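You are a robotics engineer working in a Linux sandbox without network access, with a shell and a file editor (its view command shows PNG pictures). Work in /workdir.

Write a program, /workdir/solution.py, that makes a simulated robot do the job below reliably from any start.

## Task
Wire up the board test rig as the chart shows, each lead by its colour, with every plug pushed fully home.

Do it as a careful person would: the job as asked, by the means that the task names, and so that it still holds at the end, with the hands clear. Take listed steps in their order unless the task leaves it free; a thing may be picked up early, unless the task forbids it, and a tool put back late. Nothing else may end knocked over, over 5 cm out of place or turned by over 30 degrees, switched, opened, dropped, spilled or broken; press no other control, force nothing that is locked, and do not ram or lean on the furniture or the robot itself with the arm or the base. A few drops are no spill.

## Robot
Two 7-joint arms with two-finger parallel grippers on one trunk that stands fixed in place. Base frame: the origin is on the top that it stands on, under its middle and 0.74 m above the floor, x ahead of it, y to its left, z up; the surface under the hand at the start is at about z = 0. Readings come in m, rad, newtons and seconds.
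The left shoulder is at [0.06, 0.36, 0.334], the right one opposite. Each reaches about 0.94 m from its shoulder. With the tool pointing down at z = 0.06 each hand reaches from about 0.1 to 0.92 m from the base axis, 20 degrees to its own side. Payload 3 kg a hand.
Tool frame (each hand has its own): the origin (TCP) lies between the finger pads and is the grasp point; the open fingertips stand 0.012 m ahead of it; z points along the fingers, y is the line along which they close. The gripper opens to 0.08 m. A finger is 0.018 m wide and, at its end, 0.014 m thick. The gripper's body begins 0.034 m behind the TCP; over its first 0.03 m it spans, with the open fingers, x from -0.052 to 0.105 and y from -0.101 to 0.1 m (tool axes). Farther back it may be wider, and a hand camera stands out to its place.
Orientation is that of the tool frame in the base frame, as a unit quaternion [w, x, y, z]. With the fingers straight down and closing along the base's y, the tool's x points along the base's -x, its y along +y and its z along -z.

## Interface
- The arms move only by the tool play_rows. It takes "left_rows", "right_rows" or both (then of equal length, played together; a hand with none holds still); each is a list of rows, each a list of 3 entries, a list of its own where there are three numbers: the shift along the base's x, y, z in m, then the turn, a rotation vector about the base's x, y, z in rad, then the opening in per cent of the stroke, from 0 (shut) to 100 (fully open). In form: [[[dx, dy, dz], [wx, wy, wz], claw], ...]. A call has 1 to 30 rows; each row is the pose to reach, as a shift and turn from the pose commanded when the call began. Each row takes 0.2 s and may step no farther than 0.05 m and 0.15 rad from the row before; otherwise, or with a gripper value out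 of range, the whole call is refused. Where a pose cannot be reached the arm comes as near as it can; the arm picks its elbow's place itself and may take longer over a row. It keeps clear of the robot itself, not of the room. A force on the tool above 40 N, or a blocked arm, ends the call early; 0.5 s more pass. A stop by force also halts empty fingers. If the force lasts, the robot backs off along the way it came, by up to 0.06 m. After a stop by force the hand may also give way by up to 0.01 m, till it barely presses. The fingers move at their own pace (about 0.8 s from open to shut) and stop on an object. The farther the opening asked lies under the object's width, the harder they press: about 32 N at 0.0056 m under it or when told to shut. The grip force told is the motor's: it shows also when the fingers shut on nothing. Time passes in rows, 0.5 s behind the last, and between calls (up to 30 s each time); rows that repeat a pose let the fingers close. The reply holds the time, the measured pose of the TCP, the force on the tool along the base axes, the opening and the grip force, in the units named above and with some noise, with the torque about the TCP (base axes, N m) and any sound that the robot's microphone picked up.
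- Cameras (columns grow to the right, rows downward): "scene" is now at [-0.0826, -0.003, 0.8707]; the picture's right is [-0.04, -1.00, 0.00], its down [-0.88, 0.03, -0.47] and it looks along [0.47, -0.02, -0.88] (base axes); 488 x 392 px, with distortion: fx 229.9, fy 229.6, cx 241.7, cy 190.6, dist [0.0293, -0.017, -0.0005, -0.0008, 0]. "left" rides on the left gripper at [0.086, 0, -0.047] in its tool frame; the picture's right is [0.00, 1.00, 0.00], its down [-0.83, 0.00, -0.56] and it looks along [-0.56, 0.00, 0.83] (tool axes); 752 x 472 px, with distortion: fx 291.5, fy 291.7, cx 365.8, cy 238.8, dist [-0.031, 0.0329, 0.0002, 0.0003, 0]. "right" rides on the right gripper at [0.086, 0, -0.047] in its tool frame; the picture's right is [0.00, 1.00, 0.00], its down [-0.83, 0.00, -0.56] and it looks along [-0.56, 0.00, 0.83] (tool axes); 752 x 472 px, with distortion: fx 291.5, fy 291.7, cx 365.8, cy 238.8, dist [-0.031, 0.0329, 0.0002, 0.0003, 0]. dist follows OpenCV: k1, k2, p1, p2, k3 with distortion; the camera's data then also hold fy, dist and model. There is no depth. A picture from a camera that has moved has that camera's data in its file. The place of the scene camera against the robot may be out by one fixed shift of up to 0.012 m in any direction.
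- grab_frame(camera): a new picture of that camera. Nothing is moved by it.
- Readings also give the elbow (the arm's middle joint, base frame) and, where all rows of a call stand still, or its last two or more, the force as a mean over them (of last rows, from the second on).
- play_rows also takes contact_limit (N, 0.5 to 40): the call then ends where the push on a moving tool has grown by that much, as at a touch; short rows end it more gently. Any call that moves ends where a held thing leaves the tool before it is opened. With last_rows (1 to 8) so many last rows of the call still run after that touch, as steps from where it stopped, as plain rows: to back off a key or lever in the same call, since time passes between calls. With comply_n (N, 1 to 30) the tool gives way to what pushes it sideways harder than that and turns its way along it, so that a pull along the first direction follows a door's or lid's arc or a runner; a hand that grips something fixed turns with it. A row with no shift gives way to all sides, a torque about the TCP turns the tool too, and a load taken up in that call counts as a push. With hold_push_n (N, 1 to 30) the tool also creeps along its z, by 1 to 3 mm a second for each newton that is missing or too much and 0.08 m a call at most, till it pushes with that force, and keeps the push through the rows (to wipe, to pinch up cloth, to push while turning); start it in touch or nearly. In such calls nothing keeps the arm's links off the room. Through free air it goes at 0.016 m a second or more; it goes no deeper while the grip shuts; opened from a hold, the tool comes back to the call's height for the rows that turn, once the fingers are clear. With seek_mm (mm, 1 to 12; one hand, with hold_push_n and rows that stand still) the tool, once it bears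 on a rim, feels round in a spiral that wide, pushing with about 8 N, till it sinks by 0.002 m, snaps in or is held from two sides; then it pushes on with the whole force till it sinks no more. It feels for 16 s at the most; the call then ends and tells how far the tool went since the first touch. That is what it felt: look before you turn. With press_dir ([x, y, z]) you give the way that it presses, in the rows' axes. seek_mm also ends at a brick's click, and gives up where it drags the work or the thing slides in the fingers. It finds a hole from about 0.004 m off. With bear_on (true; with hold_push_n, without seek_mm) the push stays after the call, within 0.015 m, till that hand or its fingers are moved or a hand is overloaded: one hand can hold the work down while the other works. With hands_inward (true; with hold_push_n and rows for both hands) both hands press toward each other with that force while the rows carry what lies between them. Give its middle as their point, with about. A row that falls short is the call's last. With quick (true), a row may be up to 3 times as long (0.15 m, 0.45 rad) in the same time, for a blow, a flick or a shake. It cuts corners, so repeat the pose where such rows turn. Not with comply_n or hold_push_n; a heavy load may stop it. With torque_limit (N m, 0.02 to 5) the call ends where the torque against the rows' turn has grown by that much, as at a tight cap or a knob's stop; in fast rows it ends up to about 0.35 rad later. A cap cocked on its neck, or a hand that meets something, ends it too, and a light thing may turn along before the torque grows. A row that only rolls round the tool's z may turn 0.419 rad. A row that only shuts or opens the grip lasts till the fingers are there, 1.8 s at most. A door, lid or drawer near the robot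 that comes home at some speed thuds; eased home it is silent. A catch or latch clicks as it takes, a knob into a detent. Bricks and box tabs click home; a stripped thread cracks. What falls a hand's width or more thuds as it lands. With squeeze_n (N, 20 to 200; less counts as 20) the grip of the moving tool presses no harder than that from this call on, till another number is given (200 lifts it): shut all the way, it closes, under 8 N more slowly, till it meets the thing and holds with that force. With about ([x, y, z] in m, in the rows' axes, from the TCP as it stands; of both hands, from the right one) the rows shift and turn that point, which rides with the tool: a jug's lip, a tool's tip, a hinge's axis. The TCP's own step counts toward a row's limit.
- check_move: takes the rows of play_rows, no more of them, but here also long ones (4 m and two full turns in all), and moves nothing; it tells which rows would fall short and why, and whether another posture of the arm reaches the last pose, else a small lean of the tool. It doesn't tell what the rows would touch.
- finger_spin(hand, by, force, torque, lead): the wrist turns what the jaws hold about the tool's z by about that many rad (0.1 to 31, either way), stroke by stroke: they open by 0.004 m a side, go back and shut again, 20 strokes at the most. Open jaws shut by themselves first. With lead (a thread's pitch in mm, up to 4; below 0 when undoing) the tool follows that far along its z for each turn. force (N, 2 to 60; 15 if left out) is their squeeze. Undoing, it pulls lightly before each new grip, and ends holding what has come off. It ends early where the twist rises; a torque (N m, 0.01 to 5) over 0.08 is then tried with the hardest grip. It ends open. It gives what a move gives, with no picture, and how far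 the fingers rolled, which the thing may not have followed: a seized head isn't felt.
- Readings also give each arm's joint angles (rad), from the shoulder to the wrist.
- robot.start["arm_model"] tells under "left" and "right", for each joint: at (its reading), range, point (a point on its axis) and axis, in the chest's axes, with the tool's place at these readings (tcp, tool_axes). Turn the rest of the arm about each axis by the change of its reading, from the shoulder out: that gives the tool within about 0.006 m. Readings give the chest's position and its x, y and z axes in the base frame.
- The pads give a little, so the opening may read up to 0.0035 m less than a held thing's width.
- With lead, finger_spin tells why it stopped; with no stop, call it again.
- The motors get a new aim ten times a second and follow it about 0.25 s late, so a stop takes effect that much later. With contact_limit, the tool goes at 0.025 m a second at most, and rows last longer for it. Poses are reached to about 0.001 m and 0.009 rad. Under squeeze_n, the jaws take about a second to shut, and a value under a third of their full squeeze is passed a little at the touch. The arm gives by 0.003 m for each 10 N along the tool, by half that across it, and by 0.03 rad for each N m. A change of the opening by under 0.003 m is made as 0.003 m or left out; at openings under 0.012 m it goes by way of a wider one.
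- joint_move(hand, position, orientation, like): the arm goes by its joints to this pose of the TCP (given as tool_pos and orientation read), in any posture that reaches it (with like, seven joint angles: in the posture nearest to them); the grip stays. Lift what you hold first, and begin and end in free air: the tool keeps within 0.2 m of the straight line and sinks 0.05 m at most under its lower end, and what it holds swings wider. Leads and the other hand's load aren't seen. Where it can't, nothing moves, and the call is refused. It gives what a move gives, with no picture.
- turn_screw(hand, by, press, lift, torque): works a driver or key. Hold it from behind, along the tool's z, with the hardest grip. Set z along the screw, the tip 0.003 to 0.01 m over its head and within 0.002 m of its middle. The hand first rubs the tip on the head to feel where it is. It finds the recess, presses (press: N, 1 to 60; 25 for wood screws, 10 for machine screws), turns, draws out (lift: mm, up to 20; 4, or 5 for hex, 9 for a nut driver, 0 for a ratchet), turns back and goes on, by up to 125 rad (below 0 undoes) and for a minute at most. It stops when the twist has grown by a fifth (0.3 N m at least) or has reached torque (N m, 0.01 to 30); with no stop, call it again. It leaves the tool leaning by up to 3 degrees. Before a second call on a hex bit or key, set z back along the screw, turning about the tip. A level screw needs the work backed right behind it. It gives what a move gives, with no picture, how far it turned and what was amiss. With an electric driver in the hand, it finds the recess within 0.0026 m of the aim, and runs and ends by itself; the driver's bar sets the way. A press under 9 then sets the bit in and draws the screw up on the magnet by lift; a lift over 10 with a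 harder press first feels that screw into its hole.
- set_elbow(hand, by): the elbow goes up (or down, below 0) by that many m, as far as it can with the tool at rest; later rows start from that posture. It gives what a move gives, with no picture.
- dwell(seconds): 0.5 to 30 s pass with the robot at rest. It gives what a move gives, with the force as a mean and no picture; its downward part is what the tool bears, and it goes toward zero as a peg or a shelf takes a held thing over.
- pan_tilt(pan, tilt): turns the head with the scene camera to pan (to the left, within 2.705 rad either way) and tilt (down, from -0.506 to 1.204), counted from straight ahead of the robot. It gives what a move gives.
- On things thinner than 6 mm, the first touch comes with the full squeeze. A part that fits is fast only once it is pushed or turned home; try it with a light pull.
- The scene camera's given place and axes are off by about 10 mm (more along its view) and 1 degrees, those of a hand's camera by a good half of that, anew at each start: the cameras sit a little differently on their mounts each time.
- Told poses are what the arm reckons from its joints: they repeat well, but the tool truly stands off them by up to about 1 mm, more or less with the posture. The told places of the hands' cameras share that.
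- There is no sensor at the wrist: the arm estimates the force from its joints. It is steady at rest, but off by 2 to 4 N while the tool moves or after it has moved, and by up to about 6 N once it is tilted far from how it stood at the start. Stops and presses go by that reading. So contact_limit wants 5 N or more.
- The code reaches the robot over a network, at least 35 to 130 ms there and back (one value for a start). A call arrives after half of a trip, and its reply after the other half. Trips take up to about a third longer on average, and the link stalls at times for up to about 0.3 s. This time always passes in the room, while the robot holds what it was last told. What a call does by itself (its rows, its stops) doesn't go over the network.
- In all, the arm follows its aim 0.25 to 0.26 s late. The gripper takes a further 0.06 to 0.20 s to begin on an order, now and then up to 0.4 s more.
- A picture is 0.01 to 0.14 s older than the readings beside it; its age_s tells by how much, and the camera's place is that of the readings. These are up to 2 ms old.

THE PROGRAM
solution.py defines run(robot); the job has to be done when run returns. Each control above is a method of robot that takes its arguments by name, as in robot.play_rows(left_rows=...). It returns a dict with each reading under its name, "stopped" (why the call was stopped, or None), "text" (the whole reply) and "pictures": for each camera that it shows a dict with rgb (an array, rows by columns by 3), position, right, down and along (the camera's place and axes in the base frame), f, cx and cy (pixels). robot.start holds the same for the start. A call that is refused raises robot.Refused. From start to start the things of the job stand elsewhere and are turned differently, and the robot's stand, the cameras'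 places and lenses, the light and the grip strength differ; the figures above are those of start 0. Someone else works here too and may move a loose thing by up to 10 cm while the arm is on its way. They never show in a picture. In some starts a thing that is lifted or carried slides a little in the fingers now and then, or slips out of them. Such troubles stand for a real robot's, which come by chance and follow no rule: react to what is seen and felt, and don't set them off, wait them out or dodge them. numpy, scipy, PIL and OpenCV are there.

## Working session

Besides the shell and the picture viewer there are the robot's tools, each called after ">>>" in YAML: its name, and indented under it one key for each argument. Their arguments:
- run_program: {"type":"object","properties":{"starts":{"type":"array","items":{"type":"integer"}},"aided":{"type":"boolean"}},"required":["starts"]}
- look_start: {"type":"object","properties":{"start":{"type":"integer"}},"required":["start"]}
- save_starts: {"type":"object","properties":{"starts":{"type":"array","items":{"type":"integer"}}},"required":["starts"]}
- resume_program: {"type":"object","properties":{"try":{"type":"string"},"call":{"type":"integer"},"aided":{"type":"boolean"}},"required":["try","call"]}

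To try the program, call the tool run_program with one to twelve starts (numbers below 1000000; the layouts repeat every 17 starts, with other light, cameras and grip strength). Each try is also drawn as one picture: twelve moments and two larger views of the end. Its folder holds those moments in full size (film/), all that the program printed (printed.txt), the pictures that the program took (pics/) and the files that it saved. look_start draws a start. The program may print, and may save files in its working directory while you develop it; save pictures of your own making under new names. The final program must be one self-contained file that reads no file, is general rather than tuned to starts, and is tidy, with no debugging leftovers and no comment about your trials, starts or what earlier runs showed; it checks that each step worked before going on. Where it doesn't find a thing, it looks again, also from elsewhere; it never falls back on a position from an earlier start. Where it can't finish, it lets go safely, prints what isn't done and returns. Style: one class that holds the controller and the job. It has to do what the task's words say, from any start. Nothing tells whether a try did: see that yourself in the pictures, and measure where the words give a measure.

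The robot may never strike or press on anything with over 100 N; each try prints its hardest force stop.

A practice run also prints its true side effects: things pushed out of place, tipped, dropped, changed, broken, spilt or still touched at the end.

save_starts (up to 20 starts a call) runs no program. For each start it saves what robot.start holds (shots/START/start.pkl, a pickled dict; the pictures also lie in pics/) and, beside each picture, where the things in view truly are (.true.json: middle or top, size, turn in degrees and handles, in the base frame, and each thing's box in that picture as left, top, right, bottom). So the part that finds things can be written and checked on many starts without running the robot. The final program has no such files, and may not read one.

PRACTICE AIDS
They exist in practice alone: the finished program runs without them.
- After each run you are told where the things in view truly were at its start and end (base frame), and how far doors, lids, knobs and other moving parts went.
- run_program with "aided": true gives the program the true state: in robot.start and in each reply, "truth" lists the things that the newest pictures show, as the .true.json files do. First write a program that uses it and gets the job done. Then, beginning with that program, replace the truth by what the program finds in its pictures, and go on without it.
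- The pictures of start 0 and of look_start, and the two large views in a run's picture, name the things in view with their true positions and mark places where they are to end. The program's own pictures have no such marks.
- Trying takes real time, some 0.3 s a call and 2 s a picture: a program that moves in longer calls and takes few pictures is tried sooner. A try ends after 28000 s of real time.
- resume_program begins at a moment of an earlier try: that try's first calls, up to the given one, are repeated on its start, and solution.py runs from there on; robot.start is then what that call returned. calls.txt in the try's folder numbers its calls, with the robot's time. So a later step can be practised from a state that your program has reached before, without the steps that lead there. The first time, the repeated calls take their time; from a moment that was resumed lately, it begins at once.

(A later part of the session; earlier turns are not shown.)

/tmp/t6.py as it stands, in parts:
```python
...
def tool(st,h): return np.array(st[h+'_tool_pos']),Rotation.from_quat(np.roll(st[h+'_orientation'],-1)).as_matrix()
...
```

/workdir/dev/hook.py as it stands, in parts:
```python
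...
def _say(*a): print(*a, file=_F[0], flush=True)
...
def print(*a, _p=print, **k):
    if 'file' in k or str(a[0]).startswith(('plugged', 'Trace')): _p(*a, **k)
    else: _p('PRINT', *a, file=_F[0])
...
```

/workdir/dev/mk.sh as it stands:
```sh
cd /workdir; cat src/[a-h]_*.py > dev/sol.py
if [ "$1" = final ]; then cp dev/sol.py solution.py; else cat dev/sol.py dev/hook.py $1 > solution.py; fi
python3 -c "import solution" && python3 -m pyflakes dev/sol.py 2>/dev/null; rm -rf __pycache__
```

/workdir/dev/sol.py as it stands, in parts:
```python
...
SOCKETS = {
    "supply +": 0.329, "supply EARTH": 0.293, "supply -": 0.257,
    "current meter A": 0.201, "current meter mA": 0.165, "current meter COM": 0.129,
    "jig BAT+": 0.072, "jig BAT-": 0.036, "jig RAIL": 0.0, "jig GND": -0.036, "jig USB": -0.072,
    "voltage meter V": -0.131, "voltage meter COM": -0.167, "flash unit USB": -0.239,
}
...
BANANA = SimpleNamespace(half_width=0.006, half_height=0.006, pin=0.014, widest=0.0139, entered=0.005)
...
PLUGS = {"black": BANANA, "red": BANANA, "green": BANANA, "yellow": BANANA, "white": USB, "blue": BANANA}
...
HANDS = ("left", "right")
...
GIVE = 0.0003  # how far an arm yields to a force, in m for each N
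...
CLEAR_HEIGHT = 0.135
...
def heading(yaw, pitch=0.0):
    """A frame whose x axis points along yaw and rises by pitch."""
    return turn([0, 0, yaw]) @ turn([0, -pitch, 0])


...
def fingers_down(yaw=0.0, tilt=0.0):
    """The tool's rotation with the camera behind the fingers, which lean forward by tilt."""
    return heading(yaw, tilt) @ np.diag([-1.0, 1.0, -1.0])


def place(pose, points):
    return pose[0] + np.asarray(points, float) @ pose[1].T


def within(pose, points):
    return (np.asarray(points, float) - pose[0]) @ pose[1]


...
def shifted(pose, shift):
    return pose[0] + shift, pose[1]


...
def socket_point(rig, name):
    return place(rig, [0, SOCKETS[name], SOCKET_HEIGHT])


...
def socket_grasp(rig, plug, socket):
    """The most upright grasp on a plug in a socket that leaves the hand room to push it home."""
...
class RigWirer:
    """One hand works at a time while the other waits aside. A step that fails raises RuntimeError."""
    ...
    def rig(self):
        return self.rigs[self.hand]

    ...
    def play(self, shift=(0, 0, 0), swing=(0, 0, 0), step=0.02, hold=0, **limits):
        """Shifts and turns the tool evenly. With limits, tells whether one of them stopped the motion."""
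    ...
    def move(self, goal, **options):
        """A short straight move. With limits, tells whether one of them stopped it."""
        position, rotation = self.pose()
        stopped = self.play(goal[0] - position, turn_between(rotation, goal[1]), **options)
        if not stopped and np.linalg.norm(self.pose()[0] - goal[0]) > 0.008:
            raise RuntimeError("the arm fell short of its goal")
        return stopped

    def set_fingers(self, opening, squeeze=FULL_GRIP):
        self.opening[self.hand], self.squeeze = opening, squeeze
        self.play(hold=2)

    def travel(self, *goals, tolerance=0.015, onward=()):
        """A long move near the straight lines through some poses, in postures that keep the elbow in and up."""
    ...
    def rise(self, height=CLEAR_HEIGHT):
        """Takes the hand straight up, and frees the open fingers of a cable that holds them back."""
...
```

```bash
cd /workdir && cat > /tmp/ex.py <<'E'

def _truth(self, cam='scene'):
    return self.robot.grab_frame(camera=cam)['truth']
def _fronts(T):
    out = []
    for t in T:
        if 'test plug' in t['name']:
            out.append((t['name'].split()[0], np.array(t['centre']), 0.0145 if 'white' in t['name'] else 0.012, t['yaw'], t['tilt']))
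    return sorted(out, key=lambda o: -o[1][1])
def _report(self, tag, name=None):
    F = _fronts(_truth(self, self.hand if name else 'scene'))
    for c, p, a, yaw, tilt in F:
        q = within(self.rig, p)
        if name is None or abs(q[1] - SOCKETS[name]) < 0.01:
            _say('TRUTH', tag, c, p * 1000, 'rig', q * 1000, 'out %.1f' % (-(q[0] + a) * 1000), yaw, tilt)
def _exp(self):
    T = _truth(self); F = _fronts(T)
    for t in T:
        if 'lead' not in t['name'] and 'plug' not in t['name']: _say(t)
    P = np.array([f[1][:2] for f in F]); a = np.array([f[2] for f in F])
    k = np.polyfit(P[:, 1], P[:, 0] + a, 1); yaw = -np.arctan(k[0]); R = heading(yaw)
    names = [n for n in SOCKETS if 'EARTH' not in n and 'mA' not in n]
    O = np.mean([np.r_[f[1][:2], 0] + R @ [f[2], -SOCKETS[n], 0] for f, n in zip(F, names)], 0)
    self.rigs = {h: (O, R) for h in HANDS}; self.hand = 'left'
    self.plugged = {n: f[0] for f, n in zip(F, names)}
    self.wiring = {c: [n for n in names if self.plugged[n] == c] for c in PLUGS}
    _say('rig', O * 1000, np.degrees(yaw)); _report(self, 'end')
    self.travel((np.array([0.42, 0.2, 0.35]), fingers_down()), tolerance=0.05)
    def close(name):
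        self.rise()
        self.travel((place(self.rig, [0.05, SOCKETS[name], 0.135]), self.rig[1] @ fingers_down(0, -0.5)))
        _report(self, 'close', name)
    def take(name):
        socket = socket_point(self.rig, name), self.rig[1]
        plug = SimpleNamespace(shape=BANANA, pose=socket)
        grasp = socket_grasp(self.rig, plug, socket)
        self.travel((np.r_[grasp.tool[0][:2], CLEAR_HEIGHT], grasp.tool[1]), onward=[grasp.tool])
        self.opening[self.hand] = grasp.opening
        self.move(shifted(grasp.tool, [0, 0, 0.03]), hold=2)
        self.move(grasp.tool, step=0.003, contact_limit=7)
        self.set_fingers(0.0)
    def leave():
        self.set_fingers(0.021); self.play(self.rig[1] @ [-0.012, 0, 0.03], step=0.012); self.rise()
    axis = self.rig[1][:, 0]
    name = 'current meter A'
    close(name); take(name); rest = self.force; _report(self, 'held', name)
    for _ in range(8):
        self.play(0.001 * axis, step=0.001, hold=2, contact_limit=40); _report(self, 'push', name)
        if -(self.force - rest) @ axis > 30: break
    self.play((self.force - rest) * GIVE / 2, step=0.004, hold=2, contact_limit=40)
    leave(); close(name)
    name = 'supply -'
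    close(name); take(name); rest = self.force; _report(self, 'held', name)
    for _ in range(3):
        self.play(-0.0007 * axis, step=0.001, hold=2, contact_limit=40); _report(self, 'pull', name)
    leave(); close(name); take(name)
    for _ in range(14):
        self.play(-0.001 * axis, step=0.001, hold=2, contact_limit=40); _report(self, 'pull', name)
        if self.heard['pop']: break
    self.play(-0.002 * axis, step=0.001, hold=2, contact_limit=40); _report(self, 'pull', name)
    self.heard['snap'] = 0
    for _ in range(30):
        self.play(0.0006 * axis, step=0.001, hold=2, contact_limit=40); _report(self, 'push', name)
        if self.heard['snap']: break
    leave(); close(name)
RigWirer.run = _exp
_i = RigWirer.__init__
def _init(self, robot):
    robot.start = dict(robot.start, pictures={h: dict(right=[1, 0, 0], down=[0, 1, 0], along=[0, 0, 1], position=[0, 0, 0]) for h in HANDS}); _i(self, robot)
RigWirer.__init__ = _init
E
sh dev/mk.sh /tmp/ex.py
```

```text
(no output)
```

>>> resume_program:
  try: "045_start227"
  call: 652
  aided: true

```text
start 227: the program ran to its end; ended at 1318 s after 1 calls; force stops 0; side effects: none; picture: runs/046_start227/film.png
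truly, at the start (base frame, m): black rig lead middle [0.25, 0.238, 0.003]; black test plug middle [0.346, 0.309, 0.006], turned -62.0 degrees; black test plug middle [0.364, 0.272, 0.006], turned -68.0 degrees; red rig lead middle [0.24, 0.177, 0.004]; red test plug middle [0.36, 0.179, 0.006], turned -98.0 degrees; red test plug middle [0.354, 0.138, 0.006], turned -99.0 degrees; green rig lead middle [0.26, 0.057, 0.003]; green test plug middle [0.372, 0.097, 0.006], turned -80.0 degrees; green test plug middle [0.379, 0.055, 0.006], turned -80.0 degrees; yellow rig lead middle [0.281, -0.091, 0.004]; yellow test plug middle [0.393, -0.044, 0.006], turned -81.0 degrees; yellow test plug middle [0.401, -0.085, 0.006], turned -77.0 degrees; white rig lead middle [0.27, -0.099, 0.004]; white test plug middle [0.379, -0.144, 0.005], turned -126.0 degrees; white test plug middle [0.355, -0.179, 0.005], turned -119.0 degrees; blue rig lead middle [0.312, -0.27, 0.003]
truly, at the end (base frame, m): black rig lead middle [0.383, 0.126, 0.031]; black test plug middle [0.457, 0.239, 0.04], turned -89.0 degrees; black test plug middle [0.457, 0.018, 0.04], turned 57.0 degrees; red rig lead middle [0.354, 0.246, 0.021]; red test plug middle [0.456, 0.183, 0.04], turned -90.0 degrees; red test plug middle [0.458, 0.311, 0.04], turned -90.0 degrees; green rig lead middle [0.356, -0.117, 0.02]; green test plug middle [0.457, -0.185, 0.04], turned -90.0 degrees; green test plug middle [0.458, -0.054, 0.04], turned -90.0 degrees; yellow rig lead middle [0.347, 0.088, 0.023]; yellow test plug middle [0.458, 0.111, 0.04], turned 90.0 degrees; yellow test plug middle [0.458, 0.054, 0.04], turned 90.0 degrees; white rig lead middle [0.364, -0.174, 0.02]; white test plug middle [0.455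, -0.257, 0.04], turned -91.0 degrees; white test plug middle [0.455, -0.09, 0.04], turned -89.0 degrees; blue rig lead middle [0.361, -0.071, 0.026]
Trace Traceback (most recent call last):
  File "solution.py", line 2005, in run
    try: w.run()
         ~~~~~^^
  File "solution.py", line 2034, in _exp
    self.wiring = {c: [n for n in names if self.plugged[n] == c] for c in PLUGS}
                                           ~~~~~~~~~~~~^^^
KeyError: 'voltage meter COM'

plugged 10 t 0 calls 1
```

```bash
cd /workdir && cat runs/046_start227/notes.txt | head -20 | cut -c1-250; python3 - <<'E'
s=open('/tmp/ex.py').read()
s=s.replace("names = [n for n in SOCKETS if 'EARTH' not in n and 'mA' not in n]","names = [n for n in SOCKETS if 'EARTH' not in n and 'mA' not in n and n not in ('jig RAIL', 'voltage meter V')]; F = [f for f in F if f[0] != 'blue']")
open('/tmp/ex.py','w').write(s)
E
sh dev/mk.sh /tmp/ex.py
```

```text
   #1 PIC
Traceback (most recent call last):
  File "solution.py", line 2005, in run
    try: w.run()
         ~~~~~^^
  File "solution.py", line 2034, in _exp
    self.wiring = {c: [n for n in names if self.plugged[n] == c] for c in PLUGS}
                                           ~~~~~~~~~~~~^^^
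KeyError: 'voltage meter COM'
```

>>> resume_program:
  try: "045_start227"
  call: 652
  aided: true

```text
start 227: the program ran to its end; ended at 1453 s after 143 calls; force stops 0; side effects: none; picture: runs/047_start227/film.png
truly, at the start (base frame, m): black rig lead middle [0.25, 0.238, 0.003]; black test plug middle [0.346, 0.309, 0.006], turned -62.0 degrees; black test plug middle [0.364, 0.272, 0.006], turned -68.0 degrees; red rig lead middle [0.24, 0.177, 0.004]; red test plug middle [0.36, 0.179, 0.006], turned -98.0 degrees; red test plug middle [0.354, 0.138, 0.006], turned -99.0 degrees; green rig lead middle [0.26, 0.057, 0.003]; green test plug middle [0.372, 0.097, 0.006], turned -80.0 degrees; green test plug middle [0.379, 0.055, 0.006], turned -80.0 degrees; yellow rig lead middle [0.281, -0.091, 0.004]; yellow test plug middle [0.393, -0.044, 0.006], turned -81.0 degrees; yellow test plug middle [0.401, -0.085, 0.006], turned -77.0 degrees; white rig lead middle [0.27, -0.099, 0.004]; white test plug middle [0.379, -0.144, 0.005], turned -126.0 degrees; white test plug middle [0.355, -0.179, 0.005], turned -119.0 degrees; blue rig lead middle [0.312, -0.27, 0.003]
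truly, at the end (base frame, m): black rig lead middle [0.382, 0.127, 0.031]; black test plug middle [0.457, 0.239, 0.04], turned -90.0 degrees; black test plug middle [0.457, 0.018, 0.04], turned 86.0 degrees; red rig lead middle [0.354, 0.246, 0.021]; red test plug middle [0.458, 0.183, 0.04], turned -90.0 degrees; red test plug middle [0.458, 0.311, 0.04], turned -90.0 degrees; green rig lead middle [0.356, -0.117, 0.02]; green test plug middle [0.457, -0.185, 0.04], turned -90.0 degrees; green test plug middle [0.458, -0.054, 0.04], turned -90.0 degrees; yellow rig lead middle [0.347, 0.088, 0.023]; yellow test plug middle [0.458, 0.111, 0.04], turned 90.0 degrees; yellow test plug middle [0.458, 0.054, 0.04], turned 90.0 degrees; white rig lead middle [0.364, -0.174, 0.02]; white test plug middle [0.455, -0.257, 0.04], turned -91.0 degrees; white test plug middle [0.455, -0.09, 0.04], turned -89.0 degrees; blue rig lead middle [0.361, -0.071, 0.026]
plugged 10 t 1453.2 calls 143
```

```bash
cd /workdir && cp dev/final_045.py solution.py; grep -v PIC runs/047_start227/notes.txt | sed 's/  */ /g' | cut -c1-200; ls runs/047_start227/pics | head -100 | tr '\n' ' '
```

```text
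rig [469.4 -18. 0. ] 0.01256270945672709
TRUTH end red [458. 311. 40.] rig [-11.3 329. 40. ] out -0.7 -90.0 90
TRUTH end black [457. 239. 40.] rig [-12.4 257. 40. ] out 0.4 -89.0 90
TRUTH end red [456. 183. 40.] rig [-13.4 201. 40. ] out 1.4 -90.0 90
TRUTH end yellow [458. 111. 40.] rig [-11.4 129. 40. ] out -0.6 90.0 90
TRUTH end yellow [458. 54. 40.] rig [-11.4 72. 40. ] out -0.6 90.0 90
TRUTH end black [457. 18. 40.] rig [-12.4 36. 40. ] out 0.4 57.0 90
TRUTH end green [458. -54. 40.] rig [-11.4 -36. 40. ] out -0.6 -90.0 90
TRUTH end white [455. -90. 40.] rig [-14.4 -72. 40. ] out -0.1 -89.0 91
TRUTH end green [ 457. -185. 40.] rig [ -12.4 -167. 40. ] out 0.4 -90.0 90
TRUTH end white [ 455. -257. 40.] rig [ -14.5 -239. 40. ] out -0.0 -91.0 89
 #3 joint l t1321 -> [461.7 229.5 449.2] F [-1.2 0.9 0.2] g20.7 q [ 2.2 1. -2.3 2.3 0.8 1.5 -0.4] 
 #4 joint l t1322 -> [419.9 199.9 349.9] F [-0.4 1.1 -1.6] g20.7 q [ 2.4 1. -2.2 2.5 0.8 1.4 -0.2] 
 #5 joint l t1324 -> [485.9 188.4 206.4] F [-0.9 -1. 0.6] g20.7 q [ 1.7 0.9 -1.6 2.2 0.9 1.5 -0.3] 
 #6 joint l t1325 -> [519.6 182.9 135.4] F [-1.8 -0.5 0.6] g20.7 q [ 1.4 1. -1.3 2. 1. 1.6 -0.3] 
TRUTH close red [456. 183. 40.] rig [-13.4 201. 40. ] out 1.4 -90.0 90
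 #8 joint l t1327 -> [471.4 182.6 135. ] F [-0.5 -0.9 0.7] g20.7 q [ 1.9 0.9 -1.5 2.5 1.2 1. -0.4] 
 #9 joint l t1329 -> [448.3 182.6 135.3] F [0.9 2.3 1.5] g20.7 q [ 2.1 0.8 -1.4 2.7 1.4 0.6 -0.4] 
 #10 play_ l t1330 [ 0.1 0.4 -56.1] -> [448.6 183.3 78.9] F [-1.3 0.1 0.2] g20.7 q 
 #11 play_ l t1333 [ -0.2 -0.3 -29.7] -> [448.5 182.9 48.9] F [-0.6 0.3 -0.2] g20.7 q 
 #12 play_ l t1334 [0. 0. 0.] -> [448.5 183. 48.9] F [-1. 0.1 0.4] g11.0 q 
TRUTH held red [456. 183. 40.] rig [-13.4 201. 40. ] out 1.4 -90.0 90
 #14 play_ l t1336 [1. 0. 0.] -> [448.5 183. 48.9] F [-4.7 0.1 1.1] g11.0 q 
TRUTH push red [456. 183. 40.] rig [-13.4 201. 40. ] out 1.4 -90.0 90
 #16 play_ l t1337 [1. 0. 0.] -> [448.6 182.9 49. ] F [-8.3 0.3 1.7] g11.0 q 
TRUTH push red [456. 183. 40.] rig [-13.4 201. 40. ] out 1.4 -90.0 90
 #18 play_ l t1339 [1. 0. 0.] -> [449. 183. 49.1] F [-9.7 1. 1.7] g11.0 q 
TRUTH push red [457. 183. 40.] rig [-12.4 201. 40. ] out 0.4 -90.0 90
 #20 play_ l t1340 [1. 0. 0.] -> [449.8 182.7 49.1] F [-9.9 0.4 1.1] g11.0 q 
TRUTH push red [458. 183. 40.] rig [-11.4 201. 40. ] out -0.6 -90.0 90
 #22 play_ l t1341 [1. 0. 0.] -> [449.9 182.7 49.1] F [-12.2 0.3 1.5] g11.0 q 
TRUTH push red [458. 183. 40.] rig [-11.4 201. 40. ] out -0.6 -90.0 90
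 #24 play_ l t1343 [1. 0. 0.] -> [450. 182.7 49.1] F [-16. 0.4 2.2] g11.0 q 
TRUTH push red [458. 183. 40.] rig [-11.4 201. 40. ] out -0.6 -90.0 90
 #26 play_ l t1344 [1. 0. 0.] -> [450. 182.6 49.1] F [-19.6 0.6 2.6] g11.0 q 
TRUTH push red [458. 183. 40.] rig [-11.4 201. 40. ] out -0.6 -90.0 90
 #28 play_ l t1346 [1. 0. 0.] -> [450. 182.6 49.1] F [-23.4 0.9 3.1] g11.0 q 
TRUTH push red [458. 183. 40.] rig [-11.4 201. 40. ] out -0.6 -90.0 90
 #30 play_ l t1347 [-3.4 0.1 0.4] -> [450. 182.6 49.1] F [-11.6 1.2 -0.3] g11.0 q 
 #31 play_ l t1349 [0. 0. 0.] -> [450. 182.6 49.1] F [-1.7 0.5 -0.3] g21.1 q 
 #32 play_ l t1350 [-12. -0. 30.] -> [440.4 182.7 79.5] F [-0.5 -0.4 -2.5] g21.1 q 
 #33 play_ l t1353 [ 0. 0. 55.5] -> [440.4 182.9 134.8] F [-0.9 0.5 -1.5] g21.1 q [ 2.2 0.7 -1.4 2.7 1.4 0.5 -0.4] 
 #34 joint l t1354 -> [479.7 183. 135.3] F [-2. 0.2 -0.4] g21.1 q [ 1.8 0.8 -1.4 2.4 1. 1. -0.3] 
 #35 joint l t1356 -> [519.8 182.6 134.9] F [-3.1 -1.6 -0.1] g21.1 q [ 1.3 0.8 -1.1 2. 0.8 1.5 -0.2] 
TRUTH close red [458. 183. 40.] rig [-11.4 201. 40. ] out -0.6 -90.0 90
 #37 joint l t1357 -> [519.4 239. 134.4] F [-4. -1.6 0.6] g21.1 q [ 1.3 0.7 -1.1 2.1 0.7 1.4 -0.3] 
TRUTH close black [457. 239. 40.] rig [-12.4 257. 40. ] out 0.4 -89.0 90
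 #39 joint l t1359 -> [489.4 238.8 134.8] F [-0.8 -0.2 0.4] g21.1 q [ 1.7 0.7 -1.4 2.5 0.9 0.9 -0.4] 
 #40 joint l t1360 -> [458.1 238.3 135.2] F [ 0.2 0.4 -1.4] g21.1 q [ 2. 0.6 -1.4 2.7 1.5 0.4 -0.7] 
 #41 joint l t1362 -> [448.3 238.7 134.7] F [-1.5 1.2 -0.9] g21.1 q [ 2.1 0.8 -1.4 2.7 1.9 0.5 -0.9] 
 #42 play_ l t1363 [ 0.1 0.3 -54.7] -> [448.7 239.6 80. ] F [-0.9 0.9 1.2] g21.1 q 
 #43 play_ l t1366 [ -0.3 -0.6 -30. ] -> [448. 238.5 50.3] F [-0.6 -0.2 0.5] g21.1 q 
 #44 play_ l t1368 [0. 0. 0.] -> [447.9 238.6 50.4] F [-0.6 -0. 0.6] g11.0 q 
TRUTH held black [457. 239. 40.] rig [-12.4 257. 40. ] out 0.4 -90.0 90
 #46 play_ l t1369 [-0.7 -0. -0. ] -> [447.9 238.6 50.4] F [-0.7 0.2 0.6] g11.0 q 
TRUTH pull black [457. 239. 40.] rig [-12.4 257. 40. ] out 0.4 -90.0 90
 #48 play_ l t1370 [-0.7 -0. -0. ] -> [447.9 238.6 50.3] F [3.2 0.1 0.5] g11.0 q 
TRUTH pull black [457. 239. 40.] rig [-12.4 257. 40. ] out 0.4 -90.0 90
 #50 play_ l t1372 [-0.7 -0. -0. ] -> [447.9 238.5 50.3] F [7. 0.2 0.5] g11.0 q 
TRUTH pull black [457. 239. 40.] rig [-12.4 257. 40. ] out 0.4 -90.0 90
 #52 play_ l t1374 [0. 0. 0.] -> [447.9 238.6 50.3] F [-0.4 -0.2 0.6] g21.1 q 
 #53 play_ l t1375 [-12. -0. 30.] -> [433.8 238.1 80.4] F [-1. -1.3 -2. ] g21.1 q 
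 #54 play_ l t1378 [ 0. 0. 54.6] -> [433.5 238.8 134.5] F [-1.1 0.4 -3.7] g21.1 q [ 2.2 0.7 -1.4 2.8 1.9 0.4 -0.9] 
 #55 joint l t1379 -> [458.1 238.7 134.5] F [-0.9 0.9 0.8] g21.1 q [ 2. 0.7 -1.5 2.7 1.3 0.6 -0.5] 
 #56 joint l t1381 -> [494.6 238.6 135.3] F [-2.5 0.2 -1. ] g21.1 q [ 1.6 0.8 -1.4 2.3 0.9 1.1 -0.4] 
 #57 joint l t1382 -> [518.8 238.6 135.1] F [-2.7 1.4 -0.8] g21.1 q [ 1.3 0.9 -1.2 2. 0.8 1.5 -0.4] 
TRUTH close black [457. 239. 40.] rig [-12.4 257. 40. ] out 0.4 -90.0 90
 #59 joint l t1384 -> [488.7 238.5 135.5] F [-1.9 2. -1. ] g21.1 q [ 1.7 0.8 -1.4 2.4 1. 1. -0.4] 
 #60 joint l t1386 -> [458.3 239. 135.2] F [-1.1 -0.6 -0.7] g21.1 q [ 2. 0.6 -1.4 2.7 1.5 0.4 -0.7] 
 #61 joint l t1387 -> [448.3 238.3 135.6] F [ 0.6 -1.4 -0.6] g21.1 q [ 2.1 0.8 -1.4 2.7 1.8 0.5 -0.9] 
 #62 play_ l t1389 [ 0.1 0.7 -55.6] -> [448.5 239.4 78.8] F [-0.9 0.6 0.7] g21.1 q 
 #63 play_ l t1391 [ -0.1 -0.4 -28.8] -> [448.2 239.2 50.4] F [-2.5 0.5 -1.3] g21.1 q 
 #64 play_ l t1393 [0. 0. 0.] -> [448.2 239.1 50.4] F [-2.1 0.2 -1.5] g11.0 q 
 #65 play_ l t1394 [-1. -0. -0.] -> [448.1 239. 50.3] F [ 2. 0.1 -1.6] g11.0 q 
TRUTH pull black [457. 239. 40.] rig [-12.4 257. 40. ] out 0.4 -91.0 90
 #67 play_ l t1395 [-1. -0. -0.] -> [448.1 239. 50.3] F [ 5.5 0.2 -1.6] g11.0 q 
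TRUTH pull black [457. 239. 40.] rig [-12.4 257. 40. ] out 0.4 -91.0 91
 #69 play_ l t1397 [-1. -0. -0.] -> [448.1 238.9 50.2] F [ 9.2 0.3 -1.5] g11.0 q 
TRUTH pull black [457. 239. 40.] rig [-12.4 257. 40. ] out 0.4 -91.0 91
 #71 play_ l t1398 [-1. -0. -0.] -> [446.9 238.8 50.1] F [10.3 1. -0.7] g11.0 q 
TRUTH pull black [456. 239. 40.] rig [-13.4 257. 40. ] out 1.4 -90.0 91
 #73 play_ l t1399 [-1. -0. -0.] -> [445.7 238.9 50.2] F [10.2 0.2 -1.7] g11.0 q 
TRUTH pull black [454. 239. 40.] rig [-15.4 257. 40. ] out 3.4 -90.0 91
 #75 play_ l t1401 [-1. -0. -0.] -> [443.6 238.5 50. ] F [ 7.5 0.6 -1.8] g11.0 q 
TRUTH pull black [452. 239. 40.] rig [-17.4 257. 40. ] out 5.4 -90.0 91
 #77 play_ l t1402 [-1. -0. -0.] -> [442.5 238.9 50. ] F [ 4.9 0.5 -1.6] g11.0 q 
TRUTH pull black [451. 239. 40.] rig [-18.4 257. 40. ] out 6.4 -90.0 91
 #79 play_ l t1404 [-1. -0. -0.] -> [441.5 239. 50.2] F [ 3.9 1.2 -0.8] g11.0 q 
TRUTH pull black [450. 239. 40.] rig [-19.4 257. 40. ] out 7.4 -90.0 91
 #81 play_ l t1405 [-1. -0. -0.] -> [440.7 238.8 50.1] F [5.2 1.2 0. ] g11.0 q 
TRUTH pull black [449. 239. 40.] rig [-20.4 257. 40. ] out 8.4 -90.0 91
 #83 play_ l t1406 [-1. -0. -0.] -> [438.7 238.9 50.2] F [3.1 2.1 0.7] g11.0 q pop 
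TRUTH pull black [447. 239. 40.] rig [-22.4 257. 40. ] out 10.4 -90.0 91
 #85 play_ l t1408 [-2. -0. -0.] -> [436.3 238.8 50. ] F [ 1.2 0.5 -0.6] g11.0 q 
TRUTH pull black [445. 239. 40.] rig [-24.4 257. 40. ] out 12.4 -90.0 90
 #87 play_ l t1409 [0.6 0. 0. ] -> [436.3 238.8 50. ] F [ 1.3 0.5 -0.6] g11.0 q 
TRUTH push black [445. 239. 40.] rig [-24.4 257. 40. ] out 12.4 -90.0 90
 #89 play_ l t1411 [0.6 0. 0. ] -> [437.1 238.8 50.7] F [-0.8 0.7 -1.5] g11.0 q 
TRUTH push black [446. 239. 40.] rig [-23.4 257. 40. ] out 11.4 -90.0 90
 #91 play_ l t1412 [0.6 0. 0. ] -> [438.1 238.7 50.5] F [-2.5 2.6 0.3] g11.0 q 
TRUTH push black [447. 239. 40.] rig [-22.4 257. 40. ] out 10.4 -90.0 90
 #93 play_ l t1413 [0.6 0. 0. ] -> [438.1 238.7 50.5] F [-2.2 2.6 0.4] g11.0 q 
TRUTH push black [447. 239. 40.] rig [-22.4 257. 40. ] out 10.4 -90.0 90
 #95 play_ l t1415 [0.6 0. 0. ] -> [438.8 238.5 50.3] F [-2.5 1. 0. ] g11.0 q 
TRUTH push black [447. 239. 40.] rig [-22.4 257. 40. ] out 10.4 -90.0 90
 #97 play_ l t1416 [0.6 0. 0. ] -> [439.2 238.5 50.3] F [-3. 1.6 -0.2] g11.0 q 
TRUTH push black [448. 239. 40.] rig [-21.4 257. 40. ] out 9.4 -90.0 90
 #99 play_ l t1418 [0.6 0. 0. ] -> [439.4 238.8 50.3] F [-3.5 1.6 -0.2] g11.0 q 
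TRUTH push black [448. 239. 40.] rig [-21.4 257. 40. ] out 9.4 -90.0 90
 #101 play_ l t1419 [0.6 0. 0. ] -> [439.6 238.8 50.3] F [-3.8 1.6 -0.2] g11.0 q 
TRUTH push black [448. 239. 40.] rig [-21.4 257. 40. ] out 9.4 -90.0 90
 #103 play_ l t1420 [0.6 0. 0. ] -> [440.6 238.9 50.3] F [-6. 0.9 0.4] g11.0 q 
TRUTH push black [449. 239. 40.] rig [-20.4 257. 40. ] out 8.4 -90.0 90
 #105 play_ l t1422 [0.6 0. 0. ] -> [440.7 238.9 50.3] F [-5.9 0.9 0.4] g11.0 q 
TRUTH push black [449. 239. 40.] rig [-20.4 257. 40. ] out 8.4 -90.0 90
 #107 play_ l t1423 [0.6 0. 0. ] -> [441.8 238.8 50.4] F [-4.7 0.4 0.3] g11.0 q 
TRUTH push black [450. 239. 40.] rig [-19.4 257. 40. ] out 7.4 -90.0 90
 #109 play_ l t1424 [0.6 0. 0. ] -> [442.7 238.8 50.4] F [-6.3 -0.2 -0.5] g11.0 q 
TRUTH push black [451. 239. 40.] rig [-18.4 257. 40. ] out 6.4 -90.0 90
 #111 play_ l t1426 [0.6 0. 0. ] -> [442.7 238.8 50.4] F [-6.3 -0.2 -0.5] g11.0 q 
TRUTH push black [451. 239. 40.] rig [-18.4 257. 40. ] out 6.4 -90.0 90
 #113 play_ l t1427 [0.6 0. 0. ] -> [443.4 238.7 50.6] F [-7.8 -1. -0.6] g11.0 q 
TRUTH push black [452. 239. 40.] rig [-17.4 257. 40. ] out 5.4 -90.0 90
 #115 play_ l t1429 [0.6 0. 0. ] -> [443.6 238.7 50.6] F [-9. -1.1 -0.5] g11.0 q 
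TRUTH push black [452. 239. 40.] rig [-17.4 257. 40. ] out 5.4 -90.0 90
 #117 play_ l t1430 [0.6 0. 0. ] -> [443.6 238.7 50.6] F [-8.9 -1. -0.5] g11.0 q 
TRUTH push black [452. 239. 40.] rig [-17.4 257. 40. ] out 5.4 -90.0 90
 #119 play_ l t1431 [0.6 0. 0. ] -> [444.5 238.7 50.3] F [-10.4 -1.6 -1. ] g11.0 q 
TRUTH push black [453. 239. 40.] rig [-16.4 257. 40. ] out 4.4 -90.0 90
 #121 play_ l t1433 [0.6 0. 0. ] -> [444.5 238.7 50.3] F [-10.4 -1.6 -1. ] g11.0 q 
TRUTH push black [453. 239. 40.] rig [-16.4 257. 40. ] out 4.4 -90.0 90
 #123 play_ l t1434 [0.6 0. 0. ] -> [444.8 238.7 50.4] F [-11.9 -2.5 -1. ] g11.0 q 
TRUTH push black [453. 239. 40.] rig [-16.4 257. 40. ] out 4.4 -90.0 90
 #125 play_ l t1435 [0.6 0. 0. ] -> [444.9 238.7 50.4] F [-12.7 -2.5 -1. ] g11.0 q 
TRUTH push black [453. 239. 40.] rig [-16.4 257. 40. ] out 4.4 -90.0 90
 #127 play_ l t1437 [0.6 0. 0. ] -> [445.5 238.8 50.7] F [-15.7 -1.1 0.1] g11.0 q 
TRUTH push black [454. 239. 40.] rig [-15.4 257. 40. ] out 3.4 -90.0 90
 #129 play_ l t1438 [0.6 0. 0. ] -> [446.6 238.6 50.4] F [-13.2 0.4 1.5] g11.0 q 
TRUTH push black [455. 239. 40.] rig [-14.4 257. 40. ] out 2.4 -90.0 90
 #131 play_ l t1440 [0.6 0. 0. ] -> [446.6 238.6 50.4] F [-13. 0.4 1.5] g11.0 q 
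TRUTH push black [455. 239. 40.] rig [-14.4 257. 40. ] out 2.4 -90.0 90
 #133 play_ l t1441 [0.6 0. 0. ] -> [447.6 238.8 50.5] F [-13. -1.1 0.3] g11.0 q 
TRUTH push black [456. 239. 40.] rig [-13.4 257. 40. ] out 1.4 -90.0 90
 #135 play_ l t1442 [0.6 0. 0. ] -> [448.3 238.5 50.3] F [-13.9 -1.5 -1. ] g11.0 q snap 
TRUTH push black [457. 239. 40.] rig [-12.4 257. 40. ] out 0.4 -90.0 90
 #137 play_ l t1444 [0. 0. 0.] -> [448.3 238.6 50.2] F [-2.5 -0.6 -1.4] g21.1 q 
 #138 play_ l t1446 [-12. -0. 30.] -> [439. 239.3 80.2] F [ 0.2 2.2 -1.3] g21.1 q 
 #139 play_ l t1449 [ 0. 0. 54.8] -> [439.1 239.3 135.1] F [-1.8 1.4 -1. ] g21.1 q [ 2.1 0.8 -1.4 2.8 1.9 0.4 -0.9] 
 #140 joint l t1450 -> [462.1 238.8 135.3] F [-1. -1.1 -0.9] g21.1 q [ 2. 0.7 -1.5 2.7 1.3 0.6 -0.5] 
 #141 joint l t1452 -> [496.2 238.9 135.3] F [-1.7 1. 0.9] g21.1 q [ 1.6 0.8 -1.4 2.3 0.9 1.2 -0.4] 
 #142 joint l t1453 -> [519.2 238.6 135.2] F [-2.9 -0.1 -1.5] g21.1 q [ 1.3 0.9 -1.2 2. 0.8 1.5 -0.3] 
TRUTH close black [457. 239. 40.] rig [-12.4 257. 40. ] out 0.4 -90.0 90
713_scene.json 713_scene.png 714_scene.json 714_scene.png 719_left.json 719_left.png 725_left.json 725_left.png 727_left.json 727_left.png 729_left.json 729_left.png 731_left.json 731_left.png 733_left.json 733_left.png 735_left.json 735_left.png 737_left.json 737_left.png 739_left.json 739_left.png 741_left.json 741_left.png 748_left.json 748_left.png 750_left.json 750_left.png 757_left.json 757_left.png 759_left.json 759_left.png 761_left.json 761_left.png 763_left.json 763_left.png 770_left.json 770_left.png 779_left.json 779_left.png 781_left.json 781_left.png 783_left.json 783_left.png 785_left.json 785_left.png 787_left.json 787_left.png 789_left.json 789_left.png 791_left.json 791_left.png 793_left.json 793_left.png 795_left.json 795_left.png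 797_left.json 797_left.png 799_left.json 799_left.png 801_left.json 801_left.png 803_left.json 803_left.png 805_left.json 805_left.png 807_left.json 807_left.png 809_left.json 809_left.png 811_left.json 811_left.png 813_left.json 813_left.png 815_left.json 815_left.png 817_left.json 817_left.png 819_left.json 819_left.png 821_left.json 821_left.png 823_left.json 823_left.png 825_left.json 825_left.png 827_left.json 827_left.png 829_left.json 829_left.png 831_left.json 831_left.png 833_left.json 833_left.png 835_left.json 835_left.png 837_left.json 837_left.png 839_left.json 839_left.png 
```

```bash
cd /workdir && for r in runs/*start157 runs/*start191 runs/*start123 runs/*start140 runs/*start174 runs/*start106; do [ -f $r/notes.txt ] && { echo == $r; head -14 $r/notes.txt | sed 's/  */ /g' | cut -c1-260; }; done; echo; echo STOPS with plugs in; python3 - <<'E'
import glob,re
for r in sorted(glob.glob('/workdir/runs/04[0-4]_*')+glob.glob('/workdir/runs/039_*')):
    try: L=open(r+'/notes.txt').read().splitlines()
    except: continue
    ctx='';snaps=0;out=[]
    for l in L:
        if l.startswith('> '): ctx=l.split()[1]
        if ' snap' in l and l.startswith('   #'): snaps+=1; ctx='after'
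        m=re.match(r'   #(\d+) (\w+) (\w) t\d+ .*-> \[(.*?)\] F \[(.*?)\]',l)
        if m and snaps and ctx not in('enter','push_home','level','flatten','approach','lay_down'):
            F=[float(v) for v in m.group(5).split()]; n=sum(v*v for v in F)**.5
            if n>8: out.append('%s:%s:%.0f%s'%(m.group(1),ctx,n,'S' if 'STOP' in l else ''))
        if ' pop' in l and l.startswith('   #'): out.append('POP')
    print(r[-12:],snaps,' '.join(out)[:200])
E
```

```text
== runs/041_start157
 #1 play_ l t4 [-83. 0. 234.4] -> [459.6 395.2 520.1] F [ 0.8 -0.9 -1.6] g0.0 q 
 #2 joint l t5 -> [477.1 387.3 552.3] F [-0.6 -0.2 -0.6] g0.0 q [ 0.4 -0.5 -0.3 2. -0.2 1.5 0.1] 
 #3 joint l t8 -> [554.5 279.5 522.7] F [ 1.6 -1.1 -0.6] g0.0 q [ 1. 0.3 -1.1 1.3 0.3 2.1 0.4] STOP stopped (left hand): the arm was blocked; the commanded pose is now the measured one 
PRINT Trouble: stopped (left hand): the arm was blocked; the commanded pose is now the measured one
> let_go ()
 #4 play_ l t10 [-94.5 0. 0. ] -> [460.1 279.5 522.8] F [ 1.4 -1.6 -0.9] g0.0 q 
 #5 joint l t13 -> [477.7 285.6 555. ] F [ 0.3 -1.9 -2.5] g0.0 q [ 1.9 0.5 -2.1 1.6 0.4 2. 0.1] 
 #6 joint l t15 -> [600.7 330.4 779.4] F [ 0.4 -0.2 -1.4] g0.0 q [ 2.1 0.4 -2.3 1.4 0.4 1.3 -0.2] 
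 #7 play_ r t18 [-84.4 0. 232.7] -> [ 460. -129. 519.9] F [ 0.9 1. -1.5] g0.0 q 
 #8 joint r t20 -> [ 475.7 -151.6 548.5] F [-1.1 1.5 -1.4] g0.0 q [ 1. -0.4 -0.4 1.9 -0.2 1.5 0.6] 
 #9 joint r t24 -> [ 490.7 -173.4 577.8] F [ 0.3 -0.7 0.3] g0.0 q [ 2.2 0.7 -2.3 1.8 0.5 1.7 -0.1] 
 #10 joint r t26 -> [ 600. -329.1 780.3] F [ 0.3 1.2 -0.5] g0.0 q [ 2.1 0.4 -2.3 1.4 0.4 1.3 -0.2] 
 #11 PIC
 #12 joint r t28 -> [ 600. -330.4 780.2] F [ 0.3 1.1 -0.6] g0.0 q [ 2.1 0.4 -2.3 1.4 0.4 1.3 -0.2] 
== runs/044_start191
 #1 play_ l t3 [-103.4 0. 162.7] -> [459.5 274.1 519.9] F [-0.6 -1.1 0.5] g0.0 q 
 #2 joint l t5 -> [477.2 281.4 552.4] F [-2.3 0.3 0.7] g0.0 q [ 0.6 -0.5 -0.3 2. -0.2 1.5 0.3] 
 #3 REFUSED joint_move it found no way there; nothing moved [494.6 288.1 584.9] [ 2. 0.8 -2.4 1.9 0.6 1.7 -0.3]
 #4 joint l t8 -> [500.1 196.5 400.2] F [-1.1 -0.4 1.1] g0.0 q [ 2.2 0.6 -2.1 2.2 0.5 1.4 -0.1] 
 #5 joint l t11 -> [600.2 330.1 780. ] F [-1.4 -1.6 2.1] g0.0 q [ 2.1 0.4 -2.3 1.4 0.4 1.3 -0.2] 
 #6 play_ r t13 [-52.7 0. 151. ] -> [460. -94.5 520. ] F [-1. -0.7 -0.7] g0.0 q 
 #7 joint r t15 -> [ 473.6 -118. 545.9] F [-0.8 1. 0. ] g0.0 q [ 1.2 -0.3 -0.5 1.8 -0.2 1.5 0.7] 
 #8 joint r t19 -> [ 488.2 -141.7 572.5] F [ 1. -0.1 0.6] g0.0 q [ 2.3 0.7 -2.2 1.8 0.5 1.6 0. ] 
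 #9 joint r t20 -> [ 599.7 -330.5 780.2] F [-2.2 0.4 0.7] g0.0 q [ 2.1 0.4 -2.3 1.4 0.4 1.3 -0.2] 
 #10 PIC
 #11 joint r t21 -> [ 599.9 -330.3 780. ] F [-2.3 0.4 0.7] g0.0 q [ 2.1 0.4 -2.3 1.4 0.4 1.3 -0.2] 
 #12 joint l t23 -> [461.2 230.1 449.2] F [ 0. -0.6 1.5] g0.0 q [ 2.2 1. -2.3 2.3 0.8 1.5 -0.4] 
 #13 joint l t24 -> [419.4 199.4 349.7] F [-1.5 -0.7 1. ] g0.0 q [ 2.4 1. -2.2 2.5 0.8 1.4 -0.2] 
> measure_rig ([425.9 19.6 -0. ] e[0. 0. 0.])
== runs/039_start106
 #1 play_ l t3 [-41. 0. 231.5] -> [459.9 306.9 520. ] F [ 0.4 -1.3 -0.6] g0.0 q 
 #2 joint l t5 -> [477.3 309.4 552.4] F [-0.9 -0.4 -0.8] g0.0 q [ 0.6 -0.5 -0.3 2. -0.2 1.5 0.3] 
 #3 joint l t9 -> [494.7 312.8 585.1] F [ 1.6 0.2 -1.1] g0.0 q [ 1.9 0.8 -2.4 1.9 0.6 1.7 -0.4] 
 #4 joint l t10 -> [599.6 330.3 779.6] F [ 3.1 -2.4 -1.5] g0.0 q [ 2.1 0.3 -2.3 1.4 0.4 1.3 -0.2] 
 #5 play_ r t14 [-129.8 0. 147.7] -> [ 459.9 -107.5 519.8] F [-2.6 -0.9 -0.1] g0.0 q 
 #6 joint r t16 -> [ 473.8 -130.1 545.6] F [-1.8 -3.5 0.3] g0.0 q [ 1.2 -0.3 -0.5 1.8 -0.2 1.5 0.7] 
 #7 joint r t19 -> [ 488.1 -152.4 572.2] F [-1.7 -1.8 -1.3] g0.0 q [ 2.3 0.7 -2.2 1.8 0.5 1.6 0. ] 
 #8 joint r t21 -> [ 599.6 -330.4 779.9] F [ 1.1 -0.6 0.6] g0.0 q [ 2.1 0.3 -2.3 1.4 0.4 1.3 -0.2] 
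 #9 PIC
 #10 joint r t21 -> [ 600. -330.1 780.1] F [0.8 0. 1.1] g0.0 q [ 2.1 0.3 -2.3 1.4 0.4 1.3 -0.2] 
 #11 joint l t24 -> [461.3 230.4 449.2] F [ 1.9 -1.4 0.5] g0.0 q [ 2.2 1. -2.3 2.3 0.8 1.5 -0.4] 
 #12 joint l t25 -> [419.8 200.2 350.2] F [ 2.6 -0.2 0.6] g0.0 q [ 2.4 1. -2.2 2.5 0.8 1.4 -0.2] 
> measure_rig ([427.3 29.8 -0. ] e[0. 0. 0.])
 #13 joint l t26 -> [358.6 153.4 216.9] F [ 1.9 -2.6 1.6] g0.0 q [ 2.7 1.2 -1.8 2.9 1.3 0.9 -0.1] 

STOPS with plugs in
039_start105 12 122:after:9 156:after:12 299:after:10 333:after:9 366:after:22 412:after:8 444:after:18 484:after:15 525:after:11 559:after:12 591:after:14 626:after:12
039_start106 12 127:after:21 158:after:20 306:after:10 333:after:8 364:after:8 396:after:20 429:after:15 456:after:18 500:after:15 533:after:19 564:after:24 603:after:12
039_start108 12 163:after:15 197:after:16 318:after:16 350:after:8S 491:after:19 518:after:15 555:after:18 581:after:19 622:after:15 655:after:19 687:after:11 718:after:14
039_start109 12 119:after:10 152:after:12 339:after:15 372:after:12 464:after:10 503:after:14 543:after:15 569:after:15 610:after:12 643:after:9 676:after:12 710:after:9
039_start111 13 168:after:21 200:after:18 239:after:11 270:after:16 307:after:19 335:after:22 430:after:9 456:after:16 565:after:13 718:pull_out:11 POP 801:after:12 837:after:18 870:after:10 921:pull_out:11 POP 1005:
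039_start112 12 80:after:12 112:after:12 211:after:12 243:after:18 284:after:10 322:after:22 354:after:15 382:after:23 419:after:20 445:after:12 479:after:16 530:after:12
039_start113 12 80:after:26 107:after:10 183:after:12 210:after:13 315:after:19 344:after:8S 375:after:16 410:after:10 449:after:18 480:after:17 513:after:18 544:after:8
039_start114 12 123:after:20 153:after:17 249:after:15 281:after:13 314:after:14 342:after:20 424:after:11 451:after:18 485:after:15 511:after:16 544:after:16 577:after:15
039_start115 12 75:after:15 102:after:11 134:after:13 162:after:16 275:after:19 306:after:20 334:after:12 369:after:22 403:after:16 434:after:17
039_start116 12 133:after:15 165:after:19 259:after:18 287:after:11 373:after:10 408:after:23 444:after:13 475:after:11 550:after:19 587:after:11 624:after:11 653:after:12
039_start117 13 74:after:14 106:after:18 332:after:17 362:after:18 396:after:11 POP 482:after:18 517:after:9 556:after:15 584:after:19 621:after:18 655:after:12 686:after:19 719:after:10
039_start118 12 121:after:14 147:after:20 294:after:12 321:after:15 353:after:17 393:after:15 426:after:14 508:after:14 550:after:9 580:after:22 616:after:18 646:after:14
040_start119 12 144:after:15 218:after:18 246:after:20 334:after:19 367:after:15 404:after:19 454:after:19 494:after:12 526:after:12 559:after:16 593:after:13
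040_start120 12 75:after:13 105:after:21 191:after:17 229:after:20 321:after:10 350:after:17 389:after:16 425:after:13 462:after:10 535:after:11 569:after:18
040_start121 12 79:after:10 113:after:10 146:after:19 175:after:13 215:after:11 243:after:11 278:after:20 334:after:16 368:after:15 397:after:13 430:after:22 465:after:17
040_start124 12 73:after:15 99:after:12 130:after:14 202:after:13 285:after:11 334:after:12 368:after:12 430:after:18 462:after:11 491:after:10 563:after:12
040_start125 12 181:after:22 215:after:11 246:after:19 280:after:15 425:after:14 451:after:15 484:after:19 513:after:18 550:after:13 583:after:20 617:after:10 649:after:9
040_start126 12 120:after:18 152:after:18 287:after:14 319:after:22 410:after:18 437:after:11 521:after:19 550:after:19 587:after:11 626:after:18 659:after:16 695:after:10
040_start127 12 83:after:18 112:after:15 144:after:11 173:after:18 254:after:16 320:after:16 346:after:13 383:after:23 416:after:25 469:after:15 524:after:17
040_start128 12 164:after:11 232:after:16 263:after:19 300:after:16 328:after:15 437:after:12 463:after:16 503:after:20 562:after:21 602:after:10 638:after:11
040_start133 12 134:after:9 165:after:14 260:after:10 288:after:14 376:after:18 410:after:17 447:after:14 480:after:12 528:after:21 564:after:11 597:after:17 630:after:14
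040_start134 12 74:after:14 154:after:18 381:after:24 443:after:15 534:after:18 567:after:12 600:after:18 635:after:21 672:after:15 706:after:14 739:after:12 773:after:14
040_start135 12 122:after:17 148:after:13 319:after:13 351:after:14 384:after:9 414:after:14 447:after:16 480:after:13 521:after:19 554:after:16 590:after:9 624:after:16
040_start145 12 165:after:13 191:after:12 222:after:10 250:after:9 286:after:9 314:after:9 403:after:15 429:after:9 467:after:16 504:after:22 541:after:21 573:after:9
041_start146 12 84:after:20 116:after:10 216:after:12 251:after:13 290:after:16 326:after:13 358:after:13 385:after:12 424:after:19 450:after:9 487:after:16 523:after:10
041_start147 12 74:after:8 100:after:11 177:after:11 204:after:17 292:after:18 318:after:12 349:after:17 381:after:12 422:after:13 456:after:18 489:after:10 518:after:13
041_start148 12 125:after:16 152:after:8 253:after:12 283:after:15 315:after:21 342:after:10 425:after:11 453:after:13 486:after:12 511:after:10 543:after:14 576:after:9
041_start150 13 203:after:8S 236:after:13 334:after:24 369:after:19 547:after:13 578:after:10 621:after:15 652:after:19 688:after:18 709:pull_out:9 710:pull_out:13 POP 792:after:13 820:after:20 851:after:12 881:after
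041_start151 12 75:after:12 103:after:11 322:after:13 354:after:9 395:after:16 427:after:18 458:after:17 607:after:32 649:after:15 682:after:12 716:after:10 750:after:21
041_start152 15 123:after:15 150:after:18 330:after:8 475:after:14 509:after:14 539:after:11 556:pull_out:13 POP 688:after:14 730:after:15 760:after:17 826:after:19 876:pull_out:9 877:pull_out:17 POP 883:lay_out:9S 9
041_start154 12 125:after:15 160:after:18 282:after:13 312:after:11 340:after:14 372:after:16 400:after:22 440:after:11 471:after:13 504:after:19 533:after:19
041_start157 13 130:after:8 161:after:17 310:after:8S 339:after:21 370:after:12 402:after:20 526:after:18 580:after:17 624:after:18 655:after:13 686:after:21 719:aim:9 779:pull_out:11 780:pull_out:16 POP 860:after:16
041_start159 12 162:after:12 196:after:11 296:after:12 328:after:10 444:after:17 503:after:18 538:after:17 572:after:12 613:after:12 644:after:22 678:after:13 708:after:22
041_start160 12 118:after:14 151:after:20 286:after:18 321:after:17 411:after:15 440:after:13 479:after:25 542:after:19 577:after:17 610:after:14 644:after:19 676:after:18
041_start162 10 168:after:18 195:after:8S 235:after:21 265:after:13 300:after:14 327:after:14 429:after:15 464:after:21 552:after:16 585:after:16
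041_start179 12 168:after:14 195:after:13 226:after:9 254:after:19 318:after:10 417:after:23 443:after:15 482:after:14 510:after:10 545:after:19 575:after:10
s/043_start6 0 
044_start181 12 74:after:13 101:after:9 178:after:15 204:after:11 311:after:24 338:after:18 378:after:10 427:after:11 471:after:14 507:after:15 542:after:9 573:after:13
044_start184 12 165:after:10 328:after:20 355:after:20 405:after:19 441:after:23 480:after:14 556:after:10 599:after:17 659:after:8 690:after:16 720:after:9
044_start185 12 75:after:15 294:after:12 339:after:19 481:after:10 511:after:16 542:after:9 570:after:20 605:after:13 639:after:17 669:after:17 703:after:19
044_start186 12 125:after:20 151:after:25 294:after:18 320:after:14 353:after:20 381:after:18 415:after:22 446:after:15 487:after:18 516:after:12 550:after:12 579:after:18
044_start188 12 73:after:12 101:after:10 197:after:13 246:after:18 337:after:15 367:after:8S 398:after:16 434:after:12 476:after:11 508:after:9 543:after:17 575:after:12
044_start191 12 133:after:22 161:after:16 316:after:16 341:after:15 372:after:15 423:after:18 456:after:17 485:after:25 636:after:10 671:after:13 705:after:18 748:after:20
044_start193 12 164:after:22 198:after:23 378:after:12 408:after:9 438:after:9 473:after:10 519:after:21 560:after:12 593:after:11 626:after:18 660:after:11
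044_start194 12 118:after:12 149:after:13 285:after:16 317:after:19 409:after:19 437:after:15 521:after:10 559:after:13 598:after:14 632:after:12 666:after:8 701:after:11
044_start196 12 166:after:18 195:after:17 234:after:13 262:after:9 299:after:17 327:after:18 450:after:17 477:after:15 515:after:12 600:after:12 632:after:16 669:after:11
044_start210 12 169:after:15 202:after:10 389:after:23 420:after:20 448:after:12 483:after:15 513:after:15 553:after:8 589:after:15 623:after:9 653:after:11
044_start213 12 166:after:15 195:after:13 235:after:19 300:after:12 328:after:13 450:after:20 520:after:17 607:after:19 701:after:16 741:after:17 778:after:12
044_start230 12 167:after:15 193:after:9 224:after:10 255:after:18 292:after:10 322:after:13 447:after:11 479:after:8 520:after:10 551:after:18 586:after:19 620:after:14
```

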